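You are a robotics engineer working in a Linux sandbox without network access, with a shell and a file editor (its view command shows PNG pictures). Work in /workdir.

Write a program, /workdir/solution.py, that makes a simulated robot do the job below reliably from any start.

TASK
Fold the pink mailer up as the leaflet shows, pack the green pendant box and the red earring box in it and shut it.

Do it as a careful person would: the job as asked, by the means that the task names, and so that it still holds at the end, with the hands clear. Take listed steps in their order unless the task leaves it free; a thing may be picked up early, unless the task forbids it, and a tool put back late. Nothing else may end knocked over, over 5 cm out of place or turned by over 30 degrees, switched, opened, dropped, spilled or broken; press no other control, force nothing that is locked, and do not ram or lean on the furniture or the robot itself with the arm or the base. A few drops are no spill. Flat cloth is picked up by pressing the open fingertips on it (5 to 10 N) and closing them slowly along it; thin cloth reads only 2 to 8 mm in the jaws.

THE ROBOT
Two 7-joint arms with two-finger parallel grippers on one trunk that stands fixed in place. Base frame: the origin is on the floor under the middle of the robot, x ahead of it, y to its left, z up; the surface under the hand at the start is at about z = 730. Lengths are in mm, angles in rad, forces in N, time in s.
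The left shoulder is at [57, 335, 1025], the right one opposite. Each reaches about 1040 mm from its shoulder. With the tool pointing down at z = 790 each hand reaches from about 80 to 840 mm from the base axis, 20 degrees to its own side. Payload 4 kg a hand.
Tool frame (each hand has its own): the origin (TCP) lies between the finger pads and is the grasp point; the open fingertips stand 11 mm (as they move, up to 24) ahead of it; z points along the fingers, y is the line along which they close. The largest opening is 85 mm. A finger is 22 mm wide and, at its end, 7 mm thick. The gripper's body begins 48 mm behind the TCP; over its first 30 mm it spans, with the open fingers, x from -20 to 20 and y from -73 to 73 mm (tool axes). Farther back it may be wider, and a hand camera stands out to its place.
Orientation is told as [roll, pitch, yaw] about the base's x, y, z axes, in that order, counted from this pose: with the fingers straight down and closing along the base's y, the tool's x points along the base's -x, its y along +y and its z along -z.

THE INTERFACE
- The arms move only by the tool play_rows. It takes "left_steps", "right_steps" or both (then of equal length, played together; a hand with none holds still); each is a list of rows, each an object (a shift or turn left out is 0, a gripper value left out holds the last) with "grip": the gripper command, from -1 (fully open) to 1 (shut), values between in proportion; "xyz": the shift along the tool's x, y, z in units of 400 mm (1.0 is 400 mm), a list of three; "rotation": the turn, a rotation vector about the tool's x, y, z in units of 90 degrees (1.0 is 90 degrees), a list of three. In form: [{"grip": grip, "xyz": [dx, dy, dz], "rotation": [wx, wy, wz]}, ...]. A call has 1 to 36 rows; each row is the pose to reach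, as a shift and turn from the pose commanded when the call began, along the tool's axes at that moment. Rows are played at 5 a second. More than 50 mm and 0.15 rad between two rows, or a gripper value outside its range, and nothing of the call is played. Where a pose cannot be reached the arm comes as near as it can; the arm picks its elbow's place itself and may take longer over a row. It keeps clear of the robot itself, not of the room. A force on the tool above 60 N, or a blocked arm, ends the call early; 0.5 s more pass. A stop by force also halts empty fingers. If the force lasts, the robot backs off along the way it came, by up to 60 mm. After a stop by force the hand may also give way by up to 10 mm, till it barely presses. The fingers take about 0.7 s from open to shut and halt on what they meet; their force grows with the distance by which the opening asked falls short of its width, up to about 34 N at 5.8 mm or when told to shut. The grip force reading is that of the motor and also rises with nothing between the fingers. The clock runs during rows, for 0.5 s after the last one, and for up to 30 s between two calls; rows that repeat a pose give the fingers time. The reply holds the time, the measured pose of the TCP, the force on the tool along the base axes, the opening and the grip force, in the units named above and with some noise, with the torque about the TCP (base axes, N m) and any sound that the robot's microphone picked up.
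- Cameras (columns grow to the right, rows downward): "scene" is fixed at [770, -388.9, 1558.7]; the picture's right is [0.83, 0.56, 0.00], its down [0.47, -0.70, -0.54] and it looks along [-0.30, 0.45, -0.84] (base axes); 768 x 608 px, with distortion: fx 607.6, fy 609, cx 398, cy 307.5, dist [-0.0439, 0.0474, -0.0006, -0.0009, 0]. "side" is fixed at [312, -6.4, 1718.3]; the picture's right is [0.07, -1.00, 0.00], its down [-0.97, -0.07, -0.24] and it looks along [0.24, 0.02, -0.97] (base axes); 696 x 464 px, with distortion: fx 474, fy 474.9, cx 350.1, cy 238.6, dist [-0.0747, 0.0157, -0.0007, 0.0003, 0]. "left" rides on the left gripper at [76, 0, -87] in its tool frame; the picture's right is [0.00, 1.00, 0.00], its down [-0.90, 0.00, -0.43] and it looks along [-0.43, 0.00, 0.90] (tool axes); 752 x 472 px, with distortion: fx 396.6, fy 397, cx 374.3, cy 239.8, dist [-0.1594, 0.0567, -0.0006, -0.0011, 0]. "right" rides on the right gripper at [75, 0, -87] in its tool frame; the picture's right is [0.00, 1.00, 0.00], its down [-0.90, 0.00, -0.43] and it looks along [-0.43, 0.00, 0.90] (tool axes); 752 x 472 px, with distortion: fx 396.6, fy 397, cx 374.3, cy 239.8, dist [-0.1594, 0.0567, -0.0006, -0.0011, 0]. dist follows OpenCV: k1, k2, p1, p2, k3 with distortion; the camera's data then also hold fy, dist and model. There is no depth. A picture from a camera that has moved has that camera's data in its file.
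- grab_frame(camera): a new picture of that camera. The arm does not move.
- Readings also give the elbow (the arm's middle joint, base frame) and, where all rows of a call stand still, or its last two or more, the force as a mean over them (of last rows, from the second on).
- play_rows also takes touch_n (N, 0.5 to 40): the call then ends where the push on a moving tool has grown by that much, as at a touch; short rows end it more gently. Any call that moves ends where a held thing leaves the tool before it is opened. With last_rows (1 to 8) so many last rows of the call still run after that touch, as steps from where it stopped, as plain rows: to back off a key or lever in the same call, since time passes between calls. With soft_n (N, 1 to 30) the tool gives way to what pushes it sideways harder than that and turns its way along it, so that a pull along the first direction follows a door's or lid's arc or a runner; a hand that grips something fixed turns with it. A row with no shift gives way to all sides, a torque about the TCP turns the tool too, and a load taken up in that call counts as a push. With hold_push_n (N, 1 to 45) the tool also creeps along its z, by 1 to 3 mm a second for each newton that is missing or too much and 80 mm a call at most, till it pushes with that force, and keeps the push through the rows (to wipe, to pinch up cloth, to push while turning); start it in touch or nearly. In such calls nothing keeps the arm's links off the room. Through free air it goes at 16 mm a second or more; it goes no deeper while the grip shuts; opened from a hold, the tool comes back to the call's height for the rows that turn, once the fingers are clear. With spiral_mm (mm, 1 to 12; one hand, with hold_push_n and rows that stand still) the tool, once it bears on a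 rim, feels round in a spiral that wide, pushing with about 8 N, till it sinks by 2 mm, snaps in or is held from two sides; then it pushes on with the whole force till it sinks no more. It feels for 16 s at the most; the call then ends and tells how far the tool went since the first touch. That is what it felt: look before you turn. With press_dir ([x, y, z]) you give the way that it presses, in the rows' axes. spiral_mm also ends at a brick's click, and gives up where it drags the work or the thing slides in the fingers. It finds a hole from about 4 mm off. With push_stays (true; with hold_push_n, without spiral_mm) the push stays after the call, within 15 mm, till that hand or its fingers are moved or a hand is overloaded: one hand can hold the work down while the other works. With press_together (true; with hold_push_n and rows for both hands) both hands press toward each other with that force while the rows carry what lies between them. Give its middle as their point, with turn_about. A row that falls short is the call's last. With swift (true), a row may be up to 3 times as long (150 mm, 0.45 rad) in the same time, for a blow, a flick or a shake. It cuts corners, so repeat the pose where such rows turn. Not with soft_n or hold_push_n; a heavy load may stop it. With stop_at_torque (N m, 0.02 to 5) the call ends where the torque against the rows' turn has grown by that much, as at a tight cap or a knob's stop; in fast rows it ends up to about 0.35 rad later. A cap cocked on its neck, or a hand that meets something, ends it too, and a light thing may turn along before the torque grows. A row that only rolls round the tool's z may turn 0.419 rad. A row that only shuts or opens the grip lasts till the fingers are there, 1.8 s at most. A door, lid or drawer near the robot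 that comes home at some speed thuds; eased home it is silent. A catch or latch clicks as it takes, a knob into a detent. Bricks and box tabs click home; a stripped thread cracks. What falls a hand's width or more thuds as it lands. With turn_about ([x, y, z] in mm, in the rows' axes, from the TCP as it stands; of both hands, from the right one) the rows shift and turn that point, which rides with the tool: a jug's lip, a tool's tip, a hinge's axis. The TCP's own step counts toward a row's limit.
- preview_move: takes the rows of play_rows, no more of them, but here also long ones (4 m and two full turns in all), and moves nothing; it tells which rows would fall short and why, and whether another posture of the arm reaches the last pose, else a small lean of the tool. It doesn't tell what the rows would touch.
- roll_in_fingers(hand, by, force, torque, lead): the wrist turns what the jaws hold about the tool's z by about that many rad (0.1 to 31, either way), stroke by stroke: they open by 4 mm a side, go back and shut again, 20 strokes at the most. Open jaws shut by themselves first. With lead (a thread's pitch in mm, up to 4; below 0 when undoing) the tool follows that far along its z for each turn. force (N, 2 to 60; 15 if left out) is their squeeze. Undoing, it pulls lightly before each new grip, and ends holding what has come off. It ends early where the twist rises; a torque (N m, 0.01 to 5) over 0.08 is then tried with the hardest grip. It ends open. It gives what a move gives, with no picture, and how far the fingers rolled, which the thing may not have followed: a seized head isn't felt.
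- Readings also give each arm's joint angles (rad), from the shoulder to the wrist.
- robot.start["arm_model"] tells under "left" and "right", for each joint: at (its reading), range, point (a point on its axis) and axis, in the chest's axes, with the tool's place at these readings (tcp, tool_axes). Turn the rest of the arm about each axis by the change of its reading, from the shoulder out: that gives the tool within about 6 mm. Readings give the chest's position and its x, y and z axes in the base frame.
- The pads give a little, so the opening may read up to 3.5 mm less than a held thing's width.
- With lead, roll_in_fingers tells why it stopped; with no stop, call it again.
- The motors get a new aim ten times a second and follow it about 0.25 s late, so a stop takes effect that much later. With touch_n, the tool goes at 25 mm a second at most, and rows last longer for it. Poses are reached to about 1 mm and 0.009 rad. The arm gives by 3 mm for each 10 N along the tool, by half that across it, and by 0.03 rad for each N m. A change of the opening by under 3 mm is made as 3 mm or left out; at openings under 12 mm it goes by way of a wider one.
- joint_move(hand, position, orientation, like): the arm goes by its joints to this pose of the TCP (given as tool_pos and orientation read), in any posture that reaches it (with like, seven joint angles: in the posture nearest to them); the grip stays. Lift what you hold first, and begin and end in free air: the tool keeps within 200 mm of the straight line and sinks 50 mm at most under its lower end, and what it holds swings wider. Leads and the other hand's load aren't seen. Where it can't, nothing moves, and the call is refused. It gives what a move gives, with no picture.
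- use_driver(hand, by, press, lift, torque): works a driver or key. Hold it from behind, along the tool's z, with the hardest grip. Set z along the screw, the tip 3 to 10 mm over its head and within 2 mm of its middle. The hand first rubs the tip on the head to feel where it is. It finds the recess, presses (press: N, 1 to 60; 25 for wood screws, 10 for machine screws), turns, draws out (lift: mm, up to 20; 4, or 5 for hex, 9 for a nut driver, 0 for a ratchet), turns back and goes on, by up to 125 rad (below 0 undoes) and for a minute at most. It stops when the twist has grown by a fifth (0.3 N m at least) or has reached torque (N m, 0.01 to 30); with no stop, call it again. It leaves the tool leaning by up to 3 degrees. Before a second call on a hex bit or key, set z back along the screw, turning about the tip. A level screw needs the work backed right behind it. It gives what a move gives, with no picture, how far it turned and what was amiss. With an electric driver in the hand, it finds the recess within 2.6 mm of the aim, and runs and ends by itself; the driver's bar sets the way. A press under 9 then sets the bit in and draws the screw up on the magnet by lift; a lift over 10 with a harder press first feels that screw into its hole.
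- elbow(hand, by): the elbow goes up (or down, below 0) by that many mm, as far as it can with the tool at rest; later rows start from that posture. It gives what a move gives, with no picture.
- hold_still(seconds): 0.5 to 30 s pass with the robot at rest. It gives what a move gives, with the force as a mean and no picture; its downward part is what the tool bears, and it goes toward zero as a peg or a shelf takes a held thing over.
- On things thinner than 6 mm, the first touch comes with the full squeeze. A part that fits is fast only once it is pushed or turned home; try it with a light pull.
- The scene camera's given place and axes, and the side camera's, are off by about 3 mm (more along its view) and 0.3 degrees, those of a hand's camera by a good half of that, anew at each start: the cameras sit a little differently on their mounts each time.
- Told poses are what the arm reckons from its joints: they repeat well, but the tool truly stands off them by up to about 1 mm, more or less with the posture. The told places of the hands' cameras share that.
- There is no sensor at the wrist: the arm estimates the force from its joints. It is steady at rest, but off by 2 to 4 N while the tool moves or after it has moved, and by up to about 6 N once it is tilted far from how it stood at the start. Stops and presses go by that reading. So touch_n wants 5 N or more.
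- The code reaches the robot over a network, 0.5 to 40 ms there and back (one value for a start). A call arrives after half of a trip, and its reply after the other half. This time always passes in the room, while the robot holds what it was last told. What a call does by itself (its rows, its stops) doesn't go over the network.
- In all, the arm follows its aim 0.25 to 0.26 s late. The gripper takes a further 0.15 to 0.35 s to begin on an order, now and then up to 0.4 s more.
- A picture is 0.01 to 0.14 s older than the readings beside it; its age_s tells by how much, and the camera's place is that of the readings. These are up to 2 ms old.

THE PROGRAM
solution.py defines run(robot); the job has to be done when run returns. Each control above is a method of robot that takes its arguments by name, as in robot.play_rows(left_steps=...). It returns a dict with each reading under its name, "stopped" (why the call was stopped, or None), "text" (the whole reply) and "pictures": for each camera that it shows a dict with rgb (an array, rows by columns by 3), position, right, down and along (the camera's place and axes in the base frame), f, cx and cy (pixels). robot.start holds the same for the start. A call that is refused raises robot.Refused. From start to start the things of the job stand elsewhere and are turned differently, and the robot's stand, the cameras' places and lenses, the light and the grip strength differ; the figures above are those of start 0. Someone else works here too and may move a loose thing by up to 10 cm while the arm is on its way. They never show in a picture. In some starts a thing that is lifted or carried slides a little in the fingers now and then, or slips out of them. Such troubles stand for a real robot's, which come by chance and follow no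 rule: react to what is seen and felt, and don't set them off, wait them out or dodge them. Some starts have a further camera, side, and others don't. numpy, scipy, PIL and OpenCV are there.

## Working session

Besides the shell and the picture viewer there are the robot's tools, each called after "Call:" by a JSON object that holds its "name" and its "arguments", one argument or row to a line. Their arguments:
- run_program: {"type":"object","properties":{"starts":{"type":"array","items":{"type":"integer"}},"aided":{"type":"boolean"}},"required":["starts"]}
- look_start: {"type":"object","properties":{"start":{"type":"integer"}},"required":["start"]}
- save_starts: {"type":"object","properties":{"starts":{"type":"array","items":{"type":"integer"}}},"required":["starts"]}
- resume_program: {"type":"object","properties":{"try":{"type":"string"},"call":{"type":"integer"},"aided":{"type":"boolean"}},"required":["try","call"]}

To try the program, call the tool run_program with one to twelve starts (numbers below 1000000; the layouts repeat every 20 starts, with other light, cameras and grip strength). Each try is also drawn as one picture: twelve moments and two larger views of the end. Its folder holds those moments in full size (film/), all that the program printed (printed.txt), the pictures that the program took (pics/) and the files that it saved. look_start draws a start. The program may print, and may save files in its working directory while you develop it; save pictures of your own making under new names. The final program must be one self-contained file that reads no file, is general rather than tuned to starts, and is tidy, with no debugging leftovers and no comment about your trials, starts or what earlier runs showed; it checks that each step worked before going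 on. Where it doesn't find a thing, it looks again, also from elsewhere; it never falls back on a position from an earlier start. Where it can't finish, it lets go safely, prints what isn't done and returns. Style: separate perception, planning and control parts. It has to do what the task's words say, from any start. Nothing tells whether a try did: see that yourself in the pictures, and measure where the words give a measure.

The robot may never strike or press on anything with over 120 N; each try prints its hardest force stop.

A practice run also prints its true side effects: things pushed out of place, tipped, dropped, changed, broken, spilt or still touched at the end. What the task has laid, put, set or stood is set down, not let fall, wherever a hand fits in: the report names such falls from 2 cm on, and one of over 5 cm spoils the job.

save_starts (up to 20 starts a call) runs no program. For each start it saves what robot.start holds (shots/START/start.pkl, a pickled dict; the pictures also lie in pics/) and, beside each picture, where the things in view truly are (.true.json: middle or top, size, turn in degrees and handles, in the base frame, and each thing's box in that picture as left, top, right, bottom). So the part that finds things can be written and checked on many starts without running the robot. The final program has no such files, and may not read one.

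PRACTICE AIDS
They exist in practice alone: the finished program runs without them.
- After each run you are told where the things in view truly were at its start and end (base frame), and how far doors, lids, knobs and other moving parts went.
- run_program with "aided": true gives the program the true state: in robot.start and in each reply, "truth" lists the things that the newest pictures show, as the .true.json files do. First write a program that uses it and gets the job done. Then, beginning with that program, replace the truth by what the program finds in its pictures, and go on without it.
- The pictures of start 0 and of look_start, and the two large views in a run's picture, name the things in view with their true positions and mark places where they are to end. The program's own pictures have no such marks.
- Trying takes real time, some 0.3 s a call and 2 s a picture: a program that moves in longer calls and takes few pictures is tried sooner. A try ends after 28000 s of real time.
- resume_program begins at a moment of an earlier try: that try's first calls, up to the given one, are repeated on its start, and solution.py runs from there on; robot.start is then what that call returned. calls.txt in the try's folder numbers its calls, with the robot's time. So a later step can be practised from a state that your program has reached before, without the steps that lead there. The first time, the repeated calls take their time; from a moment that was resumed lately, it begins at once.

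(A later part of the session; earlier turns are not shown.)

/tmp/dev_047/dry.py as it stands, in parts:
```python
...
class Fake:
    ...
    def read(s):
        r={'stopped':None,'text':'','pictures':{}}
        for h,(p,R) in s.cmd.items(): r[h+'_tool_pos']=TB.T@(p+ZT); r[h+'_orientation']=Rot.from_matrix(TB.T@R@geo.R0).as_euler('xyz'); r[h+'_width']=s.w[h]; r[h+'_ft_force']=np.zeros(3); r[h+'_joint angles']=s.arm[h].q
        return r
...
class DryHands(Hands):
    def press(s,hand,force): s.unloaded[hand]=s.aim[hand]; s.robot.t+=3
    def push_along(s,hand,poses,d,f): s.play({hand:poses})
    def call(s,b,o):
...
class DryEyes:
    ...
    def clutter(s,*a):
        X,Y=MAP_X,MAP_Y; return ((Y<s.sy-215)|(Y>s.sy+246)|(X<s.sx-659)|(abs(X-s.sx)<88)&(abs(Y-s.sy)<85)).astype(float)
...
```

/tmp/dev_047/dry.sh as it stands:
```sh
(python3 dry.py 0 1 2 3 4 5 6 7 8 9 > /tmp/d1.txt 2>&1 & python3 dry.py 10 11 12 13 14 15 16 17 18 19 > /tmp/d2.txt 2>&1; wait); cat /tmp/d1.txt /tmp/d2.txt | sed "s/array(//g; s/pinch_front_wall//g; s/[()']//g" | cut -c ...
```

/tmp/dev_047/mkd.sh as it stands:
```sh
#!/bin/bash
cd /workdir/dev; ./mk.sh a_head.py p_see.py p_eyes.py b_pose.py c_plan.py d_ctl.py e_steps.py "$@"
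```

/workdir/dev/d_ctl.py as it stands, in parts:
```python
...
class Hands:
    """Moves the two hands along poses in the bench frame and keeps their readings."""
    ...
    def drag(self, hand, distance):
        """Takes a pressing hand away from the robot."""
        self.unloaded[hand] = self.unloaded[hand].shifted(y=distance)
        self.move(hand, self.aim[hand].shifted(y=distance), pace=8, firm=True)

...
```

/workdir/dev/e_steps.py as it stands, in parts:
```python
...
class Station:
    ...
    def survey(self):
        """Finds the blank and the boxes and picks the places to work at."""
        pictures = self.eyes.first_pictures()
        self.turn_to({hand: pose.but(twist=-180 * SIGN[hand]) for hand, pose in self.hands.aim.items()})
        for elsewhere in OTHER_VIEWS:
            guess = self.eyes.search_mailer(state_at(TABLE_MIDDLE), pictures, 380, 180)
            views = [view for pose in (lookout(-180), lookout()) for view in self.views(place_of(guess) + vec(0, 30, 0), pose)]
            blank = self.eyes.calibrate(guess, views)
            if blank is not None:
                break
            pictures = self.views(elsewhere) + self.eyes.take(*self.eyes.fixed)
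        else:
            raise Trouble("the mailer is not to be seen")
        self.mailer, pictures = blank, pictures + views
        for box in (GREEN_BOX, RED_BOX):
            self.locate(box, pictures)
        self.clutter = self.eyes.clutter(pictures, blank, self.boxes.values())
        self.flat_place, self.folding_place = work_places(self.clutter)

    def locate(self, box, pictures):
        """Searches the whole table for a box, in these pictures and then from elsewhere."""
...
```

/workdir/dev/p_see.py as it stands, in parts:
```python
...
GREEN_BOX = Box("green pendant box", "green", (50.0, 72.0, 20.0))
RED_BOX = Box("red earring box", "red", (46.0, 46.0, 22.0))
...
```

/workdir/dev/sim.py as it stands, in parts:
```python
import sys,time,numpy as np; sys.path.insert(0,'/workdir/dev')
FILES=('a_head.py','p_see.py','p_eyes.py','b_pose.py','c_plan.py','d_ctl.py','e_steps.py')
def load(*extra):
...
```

```bash
cd /workdir/dev && python3 - <<'E'
s=open('e_steps.py').read()
s=s.replace("""        self.mailer, pictures = blank, pictures + views
        for box in (GREEN_BOX, RED_BOX):
            self.locate(box, pictures)
        self.clutter = self.eyes.clutter(pictures, blank, self.boxes.values())""","""        self.mailer = blank
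        for box in (GREEN_BOX, RED_BOX):
            self.locate(box, pictures + views)
        self.clutter = self.eyes.clutter(views, blank, self.boxes.values())""")
open('e_steps.py','w').write(s)
s=open('dry.py').read()
s=s.replace("""    def push_along(s,hand,poses,d,f)""","""    def drag(s,hand,d): Hands.drag(s,hand,d); s.job.mailer['y']+=d/2
    def push_along(s,hand,poses,d,f)""").replace("log=[]\n","log=[]; j.hands.job=j\n")
open('dry.py','w').write(s)
E
time bash dry.sh; cat c2.py
```

```text
0 [-122.  476.  -44.] A [-74. 380.] B [-74. 410.] t566 n199 [red, [268., 680.], , None, , None, , None]
     l j2 15 [0.0 fold_ears:1262, 0.0 fold_ears:1262, 0.0 fold_ears:1263]
     l j6 21 [0.0 crease_side:1279, 0.0 crease_side:1279, 0.0 crease_side:1279]
     l IK 3 [47.97 fold_right_wing:1341/hold_down:1113, 47.97 fold_right_wing:1345/ease:975, 41.23 fold_right_wing:1346]
     l j1 3 [0.0 fold_right_wing:1341, 0.0 fold_right_wing:1345, 0.0 fold_right_wing:1346]
1 [-69. 406. -27.] A [-74. 380.] B [-74. 416.] t565 n199 [red, [280., 632.], , None, , None, , None]
     l j2 15 [0.0 fold_ears:1262, 0.0 fold_ears:1262, 0.0 fold_ears:1263]
     l j6 21 [0.0 crease_side:1279, 0.0 crease_side:1279, 0.0 crease_side:1279]
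     l IK 3 [45.25 fold_right_wing:1341/hold_down:1113, 45.25 fold_right_wing:1345/ease:975, 38.7 fold_right_wing:1346]
     l j1 3 [0.0 fold_right_wing:1341, 0.0 fold_right_wing:1345, 0.0 fold_right_wing:1346]
2 [-44. 532.   5.] A [-14. 416.] B [-26. 446.] t566 n199 [red, [322., 740.], , None, , None, , None]
     l j2 15 [0.0 fold_ears:1262, 0.0 fold_ears:1262, 0.0 fold_ears:1263]
     l j6 19 [0.0 crease_side:1276, 0.0 crease_side:1279, 0.0 crease_side:1279]
     l IK 6 [44.28 crease_side:1289, 46.13 crease_side:1293, 64.75 crease_side:1294]
     l j1 8 [0.0 crease_side:1289, 0.0 crease_side:1293, 0.0 crease_side:1294]
3 [-101.  339.   15.] A [-68. 356.] B [-74. 416.] t577 n204 [red, [226., 584.], , None, , None, , None]
     l j2 15 [0.0 fold_ears:1262, 0.0 fold_ears:1262, 0.0 fold_ears:1263]
     l j6 21 [0.0 crease_side:1279, 0.0 crease_side:1279, 0.0 crease_side:1279]
     l IK 3 [45.24 fold_right_wing:1341/hold_down:1113, 45.24 fold_right_wing:1345/ease:975, 38.69 fold_right_wing:1346]
     l j1 3 [0.0 fold_right_wing:1341, 0.0 fold_right_wing:1345, 0.0 fold_right_wing:1346]
4 [-232.  383.  -16.] A [-224.  380.] B [-224.  392.] t568 n199 [red, [ 94., 632.], , None, , None, , None]
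     l j6 39 [0.0 raise_back_wall:1227, 0.0 raise_back_wall:1231, 0.0 look:1080]
     l j4 4 [0.01 overbend_walls:1240, 0.0 overbend_walls:1244, 0.0 overbend_walls:1245]
     l IK 4 [28.42 overbend_walls:1244, 19.06 overbend_walls:1245/push_round:1143, 9.68 fold_right_wing:1341/hold_down:1113]
     r IK 1 [376.03 fold_ears:1256/approach:1109/turn_to:1101]
     r j6 1 [0.0 fold_ears:1256]
     l j2 12 [0.0 fold_ears:1261, 0.0 fold_ears:1262, 0.0 fold_ears:1262]
     l j1 2 [0.0 fold_right_wing:1341, 0.0 fold_right_wing:1345]
5 [-219.  342.  -27.] A [-170.  356.] B [-176.  416.] t581 n204 [red, [148., 584.], , None, , None, , None]
     l IK 4 [67.76 look:1080/views:1044, 66.19 drag_away:1153/approach:1109/turn_to:1101, 9.25 fold_right_wing:1341/hold_down:1113]
     l j6 38 [0.0 look:1080, 0.0 raise_back_wall:1221, 0.0 raise_back_wall:1227]
     l j2 13 [0.0 fold_ears:1261, 0.0 fold_ears:1262, 0.0 fold_ears:1262]
     l j1 3 [0.0 fold_right_wing:1341, 0.0 fold_right_wing:1345, 0.0 fold_right_wing:1346]
6 [ 13. 354. -10.] A [-20. 356.] B [-26. 416.] t598 n215 [red, [310., 584.], gre, [400., 584.], , None, , None, , None]
     l j2 15 [0.0 fold_ears:1262, 0.0 fold_ears:1262, 0.0 fold_ears:1263]
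     l j6 17 [0.01 crease_side:1276, 0.0 crease_side:1279, 0.0 crease_side:1279]
     l j1 8 [0.0 crease_side:1289, 0.0 crease_side:1293, 0.0 crease_side:1294]
     l IK 6 [49.72 crease_side:1289, 54.84 crease_side:1293, 72.13 crease_side:1294]
7 [-137.  438.   21.] A [-122.  380.] B [-122.  404.] t546 n188 [, None, , None, , None]
     l j2 15 [0.0 fold_ears:1262, 0.0 fold_ears:1262, 0.0 fold_ears:1263]
     l j6 23 [0.02 fold_ears:1268, 0.0 crease_side:1279, 0.0 crease_side:1279]
     l IK 3 [30.76 fold_right_wing:1341/hold_down:1113, 30.76 fold_right_wing:1345/ease:975, 22.79 fold_right_wing:1346]
     l j1 3 [0.0 fold_right_wing:1341, 0.0 fold_right_wing:1345, 0.0 fold_right_wing:1346]
8 [-283.  495.   -7.] A [-224.  380.] B [-224.  392.] t550 n188 [, None, , None, , None]
     l IK 5 [1.42 look:1080/views:1044, 10.92 overbend_walls:1244, 1.14 overbend_walls:1245/push_round:1143]
     l j4 3 [0.0 overbend_walls:1244, 0.0 overbend_walls:1245, 0.02 fold_right_wing:1346]
     r IK 1 [376.21 fold_ears:1256/approach:1109/turn_to:1101]
     r j6 1 [0.0 fold_ears:1256]
     l j2 12 [0.0 fold_ears:1261, 0.0 fold_ears:1262, 0.0 fold_ears:1262]
     l j6 30 [0.0 fold_ears:1268, 0.0 fold_ears:1269, 0.01 crease_side:1276]
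     l j1 2 [0.0 fold_right_wing:1341, 0.0 fold_right_wing:1345]
9 [-170.  467.    5.] A [-116.  416.] B [-122.  446.] t546 n188 [, None, , None, , None]
10 [-21. 558.  43.] A [-14. 416.] B [-26. 446.] t568 n199 [red, [328., 734.], , None, , None, , None]
     l j2 15 [0.0 fold_ears:1262, 0.0 fold_ears:1262, 0.0 fold_ears:1263]
     l j6 19 [0.0 crease_side:1276, 0.0 crease_side:1279, 0.0 crease_side:1279]
     l IK 6 [44.24 crease_side:1289, 46.06 crease_side:1293, 64.67 crease_side:1294]
     l j1 8 [0.0 crease_side:1289, 0.0 crease_side:1293, 0.0 crease_side:1294]
11 [-48. 323.  20.] A [-68. 356.] B [-74. 416.] t581 n204 [red, [238., 584.], , None, , None, , None]
     l j2 15 [0.0 fold_ears:1262, 0.0 fold_ears:1262, 0.0 fold_ears:1263]
     l j6 21 [0.0 crease_side:1279, 0.0 crease_side:1279, 0.0 crease_side:1279]
     l IK 3 [45.23 fold_right_wing:1341/hold_down:1113, 45.23 fold_right_wing:1345/ease:975, 38.68 fold_right_wing:1346]
     l j1 3 [0.0 fold_right_wing:1341, 0.0 fold_right_wing:1345, 0.0 fold_right_wing:1346]
12 [-173.  411.   -7.] A [-224.  380.] B [-224.  392.] t545 n188 [, None, , None, , None]
     l IK 5 [1.36 look:1080/views:1044, 10.8 overbend_walls:1244, 1.02 overbend_walls:1245/push_round:1143]
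     l j4 3 [0.0 overbend_walls:1244, 0.0 overbend_walls:1245, 0.02 fold_right_wing:1346]
     r IK 1 [375.92 fold_ears:1256/approach:1109/turn_to:1101]
     r j6 1 [0.0 fold_ears:1256]
     l j2 12 [0.0 fold_ears:1261, 0.0 fold_ears:1262, 0.0 fold_ears:1262]
     l j6 30 [0.0 fold_ears:1268, 0.0 fold_ears:1269, 0.01 crease_side:1276]
     l j1 2 [0.0 fold_right_wing:1341, 0.0 fold_right_wing:1345]
13 [-91. 385. -15.] A [-74. 380.] B [-74. 416.] t562 n199 [red, [232., 632.], , None, , None, , None]
     l j2 15 [0.0 fold_ears:1262, 0.0 fold_ears:1262, 0.0 fold_ears:1263]
     l j6 21 [0.0 crease_side:1279, 0.0 crease_side:1279, 0.0 crease_side:1279]
     l IK 3 [45.27 fold_right_wing:1341/hold_down:1113, 45.27 fold_right_wing:1345/ease:975, 38.71 fold_right_wing:1346]
     l j1 3 [0.0 fold_right_wing:1341, 0.0 fold_right_wing:1345, 0.0 fold_right_wing:1346]
14 [-156.  411.  -20.] A [-122.  380.] B [-122.  422.] t564 n199 [red, [190., 632.], , None, , None, , None]
     l j2 14 [0.0 fold_ears:1262, 0.0 fold_ears:1262, 0.0 fold_ears:1263]
     l j6 27 [0.01 fold_ears:1268, 0.03 crease_side:1276, 0.0 crease_side:1279]
     l IK 3 [22.99 fold_right_wing:1341/hold_down:1113, 22.99 fold_right_wing:1345/ease:975, 15.56 fold_right_wing:1346]
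     l j1 3 [0.0 fold_right_wing:1341, 0.0 fold_right_wing:1345, 0.0 fold_right_wing:1346]
15 [-189.  429.  -29.] A [-122.  380.] B [-122.  422.] t565 n199 [red, [190., 632.], , None, , None, , None]
     l j2 14 [0.0 fold_ears:1262, 0.0 fold_ears:1262, 0.0 fold_ears:1263]
     l j6 27 [0.01 fold_ears:1268, 0.03 crease_side:1276, 0.0 crease_side:1279]
     l IK 3 [23.05 fold_right_wing:1341/hold_down:1113, 23.05 fold_right_wing:1345/ease:975, 15.62 fold_right_wing:1346]
     l j1 3 [0.0 fold_right_wing:1341, 0.0 fold_right_wing:1345, 0.0 fold_right_wing:1346]
16 [-122.  543.  -12.] A [-62. 416.] B [-74. 446.] t549 n188 [, None, , None, , None]
     l j2 14 [0.0 fold_ears:1262, 0.0 fold_ears:1262, 0.0 fold_ears:1263]
     l j6 24 [0.02 crease_side:1276, 0.0 crease_side:1279, 0.0 crease_side:1279]
     l IK 3 [31.43 fold_right_wing:1341/hold_down:1113, 31.43 fold_right_wing:1345/ease:975, 25.72 fold_right_wing:1346]
     l j1 3 [0.0 fold_right_wing:1341, 0.0 fold_right_wing:1345, 0.0 fold_right_wing:1346]
17 [-122.  368.  -30.] A [-74. 380.] B [-74. 416.] t567 n199 [red, [226., 632.], , None, , None, , None]
     l j2 15 [0.0 fold_ears:1262, 0.0 fold_ears:1262, 0.0 fold_ears:1263]
     l j6 21 [0.0 crease_side:1279, 0.0 crease_side:1279, 0.0 crease_side:1279]
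     l IK 3 [45.26 fold_right_wing:1341/hold_down:1113, 45.26 fold_right_wing:1345/ease:975, 38.7 fold_right_wing:1346]
     l j1 3 [0.0 fold_right_wing:1341, 0.0 fold_right_wing:1345, 0.0 fold_right_wing:1346]
18 [-125.  426.    6.] A [-122.  380.] B [-122.  404.] t545 n188 [, None, , None, , None]
     l j2 15 [0.0 fold_ears:1262, 0.0 fold_ears:1262, 0.0 fold_ears:1263]
     l j6 23 [0.02 fold_ears:1268, 0.0 crease_side:1279, 0.0 crease_side:1279]
     l IK 3 [30.81 fold_right_wing:1341/hold_down:1113, 30.81 fold_right_wing:1345/ease:975, 22.84 fold_right_wing:1346]
     l j1 3 [0.0 fold_right_wing:1341, 0.0 fold_right_wing:1345, 0.0 fold_right_wing:1346]
19 [-264.  361.  -21.] A [-224.  380.] B [-224.  392.] t600 n215 [gre, [ -8., 620.], red, [ 82., 632.], , None, , None, , None]
     l j4 3 [0.0 overbend_walls:1244, 0.0 overbend_walls:1245, 0.02 fold_right_wing:1346]
     l IK 3 [10.71 overbend_walls:1244, 9.51 fold_right_wing:1341/hold_down:1113, 9.57 fold_right_wing:1345/ease:975]
     r IK 1 [376.09 fold_ears:1256/approach:1109/turn_to:1101]
     r j6 1 [0.0 fold_ears:1256]
     l j2 12 [0.0 fold_ears:1261, 0.0 fold_ears:1262, 0.0 fold_ears:1262]
     l j6 30 [0.0 fold_ears:1268, 0.0 fold_ears:1269, 0.01 crease_side:1276]
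     l j1 2 [0.0 fold_right_wing:1341, 0.0 fold_right_wing:1345]
from ana import *
S=pickle.load(open('shirts.pkl','rb')); ims=[]
for run in sys.argv[1:]:
    s=int(run.split('start')[1]); r=records(run,'calibrate')[-1]; P=[pic(run,n,c) for n,c in r['pics']]
    class R: start={'pictures':{}}
    e=Eyes(R); blank=e.calibrate(st(r['state']),P); c=e.clutter(P,blank,r['boxes'].values()); A,B=work_places(c); sx,sy=S[s%20]
    print(s,'A',A[:2],'B',B[:2],'to shirt',sx-88-B[0],'to tray',B[0]-sx+659,'to edge',A[1]-sy+215,B[1]-sy+215,end=' ')
    bx={b:r['boxes'][b.name] for b in (GREEN_BOX,RED_BOX)}; rooms=rooms_needed(blank,A,B); marks=[]
    for b in bx:
        if within(rooms,*bx[b][:2],np.hypot(b.width,b.length)/2+4): bx[b]=parking_place(c,rooms,bx[b],[p for o,p in bx.items() if o is not b]); print(b.name[:3],bx[b][:2],end=' '); marks.append(bx[b])
    print()
    im=cv2.cvtColor(cv2.resize((255-c[::-1]*200).astype(np.uint8),None,fx=2.5,fy=2.5,interpolation=0),8); px=lambda x,y:(int((x+620)/6*2.5),int((920-y)/6*2.5))
    cv2.rectangle(im,px(sx-88,sy-90),px(sx+88,sy+90),(0,0,255)); cv2.line(im,px(-620,sy-215),px(520,sy-215),(0,0,255)); cv2.line(im,px(sx-659,sy-215),px(sx-659,900),(0,0,255)); cv2.line(im,px(-620,sy+246),px(520,sy+246),(0,0,255))
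    cv2.rectangle(im,px(B[0]-250,B[1]-55),px(B[0]+250,B[1]+55),(0,160,0))
    for m in marks: cv2.circle(im,px(*m[:2]),15,(255,0,0))
    cv2.putText(im,str(s),(5,20),0,.6,(0,0,255),2); ims.append(im)
mont(ims,3)
real	0m39.107s
user	1m17.040s
sys	0m0.322s
```

```bash
cd /workdir/dev && python3 c2.py 047_start{0,4,8,10,11,18} && ./mkd.sh dev_log.py && ls /workdir/runs | tail -8; free -m; cat ana.py
```

```text
0 A [-62. 380.] B [-62. 410.] to shirt 272.0 to tray 299.0 to edge 72.0 102.0 red [268. 680.] 
4 A [-218.  380.] B [-218.  422.] to shirt 278.0 to tray 293.0 to edge 122.0 164.0 red [ 94. 638.] 
8 A [-200.  380.] B [-200.  386.] to shirt 260.0 to tray 311.0 to edge 72.0 78.0 red [ 16. 596.] 
10 A [-38. 410.] B [-38. 440.] to shirt 298.0 to tray 273.0 to edge 52.0 82.0 red [322. 746.] 
11 A [-62. 380.] B [-62. 416.] to shirt 272.0 to tray 299.0 to edge 172.0 208.0 red [238. 596.] 
18 A [-110.  380.] B [-110.  404.] to shirt 270.0 to tray 301.0 to edge 72.0 96.0 red [106. 590.] 
written
ok
045_start18
046_start18
047_start0
047_start10
047_start11
047_start18
047_start4
047_start8
               total        used        free      shared  buff/cache   available
Mem:            3984         340        3493          13         373        3644
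Swap:              0           0           0
import sys,glob,json,pickle,time,cv2,numpy as np
G={}; exec(compile(''.join(open(f'/workdir/dev/{f}.py').read() for f in ('a_head','p_see','p_eyes','b_pose','c_plan')),'see','exec'),G); globals().update(G)
import functools
@functools.lru_cache(None)
def files(run): return sorted((f for f in glob.glob(f'/workdir/runs/{run}/pics/*.png') if '/000_' not in f),key=lambda f:int(f.split('/')[-1].split('_')[0]))
def path(run,no,cam=None): return f'/workdir/runs/{run}/pics/000_{cam}.png' if no==0 else files(run)[no-1]
def data(run,no,cam=None):
    f=path(run,no,cam); d=json.load(open(f[:-4]+'.json')); d['rgb']=cv2.imread(f)[...,::-1]; return d
def pic(run,no,cam): return Picture(cam,data(run,no,cam))
def records(run,kind=None): return [r for r in pickle.load(open(f'/workdir/runs/{run}/records.pkl','rb')) if kind in (None,r['kind'])]
def offs(r): o=defaultdict(lambda:np.zeros(6)); o.update(r['offsets']); return o
def st(d): return defaultdict(float,d)
def overlay(run,no,cam,fit=None,crop=None,label=''):
    rgb=data(run,no,cam)['rgb']; im=cv2.resize(np.ascontiguousarray(rgb[...,::-1]),None,fx=2,fy=2,interpolation=cv2.INTER_CUBIC)
    if fit:
        f=Fit(fit.shape,fit.state,[pic(run,no,cam)],fit.offsets); e=f.edges(2)[0]; fr=f.shape.frames(f.state)
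        for p,s in zip(e.picture.pixels(carried(fr,e.owner,e.flat),f.offsets),e.strength): cv2.circle(im,tuple(np.round(p*2+.5).astype(int)),3,(0,200,0) if s>.5 else (255,0,0),-1)
    if crop: x0,y0,x1,y1=[2*c for c in crop]; im=im[y0:y1,x0:x1]
    im=cv2.resize(im,(752,472),interpolation=cv2.INTER_AREA); cv2.putText(im,f'{run} {no} {label}',(5,20),0,.6,(0,0,255),2); return im
def mont(ims,cols=2,scale=1):
    ims=list(ims)
    while len(ims)%cols: ims.append(ims[0]*0)
    im=np.vstack([np.hstack(ims[i:i+cols]) for i in range(0,len(ims),cols)]); cv2.imwrite('/workdir/view/z.png',cv2.resize(im,None,fx=scale,fy=scale,interpolation=cv2.INTER_AREA)); print('written')
```

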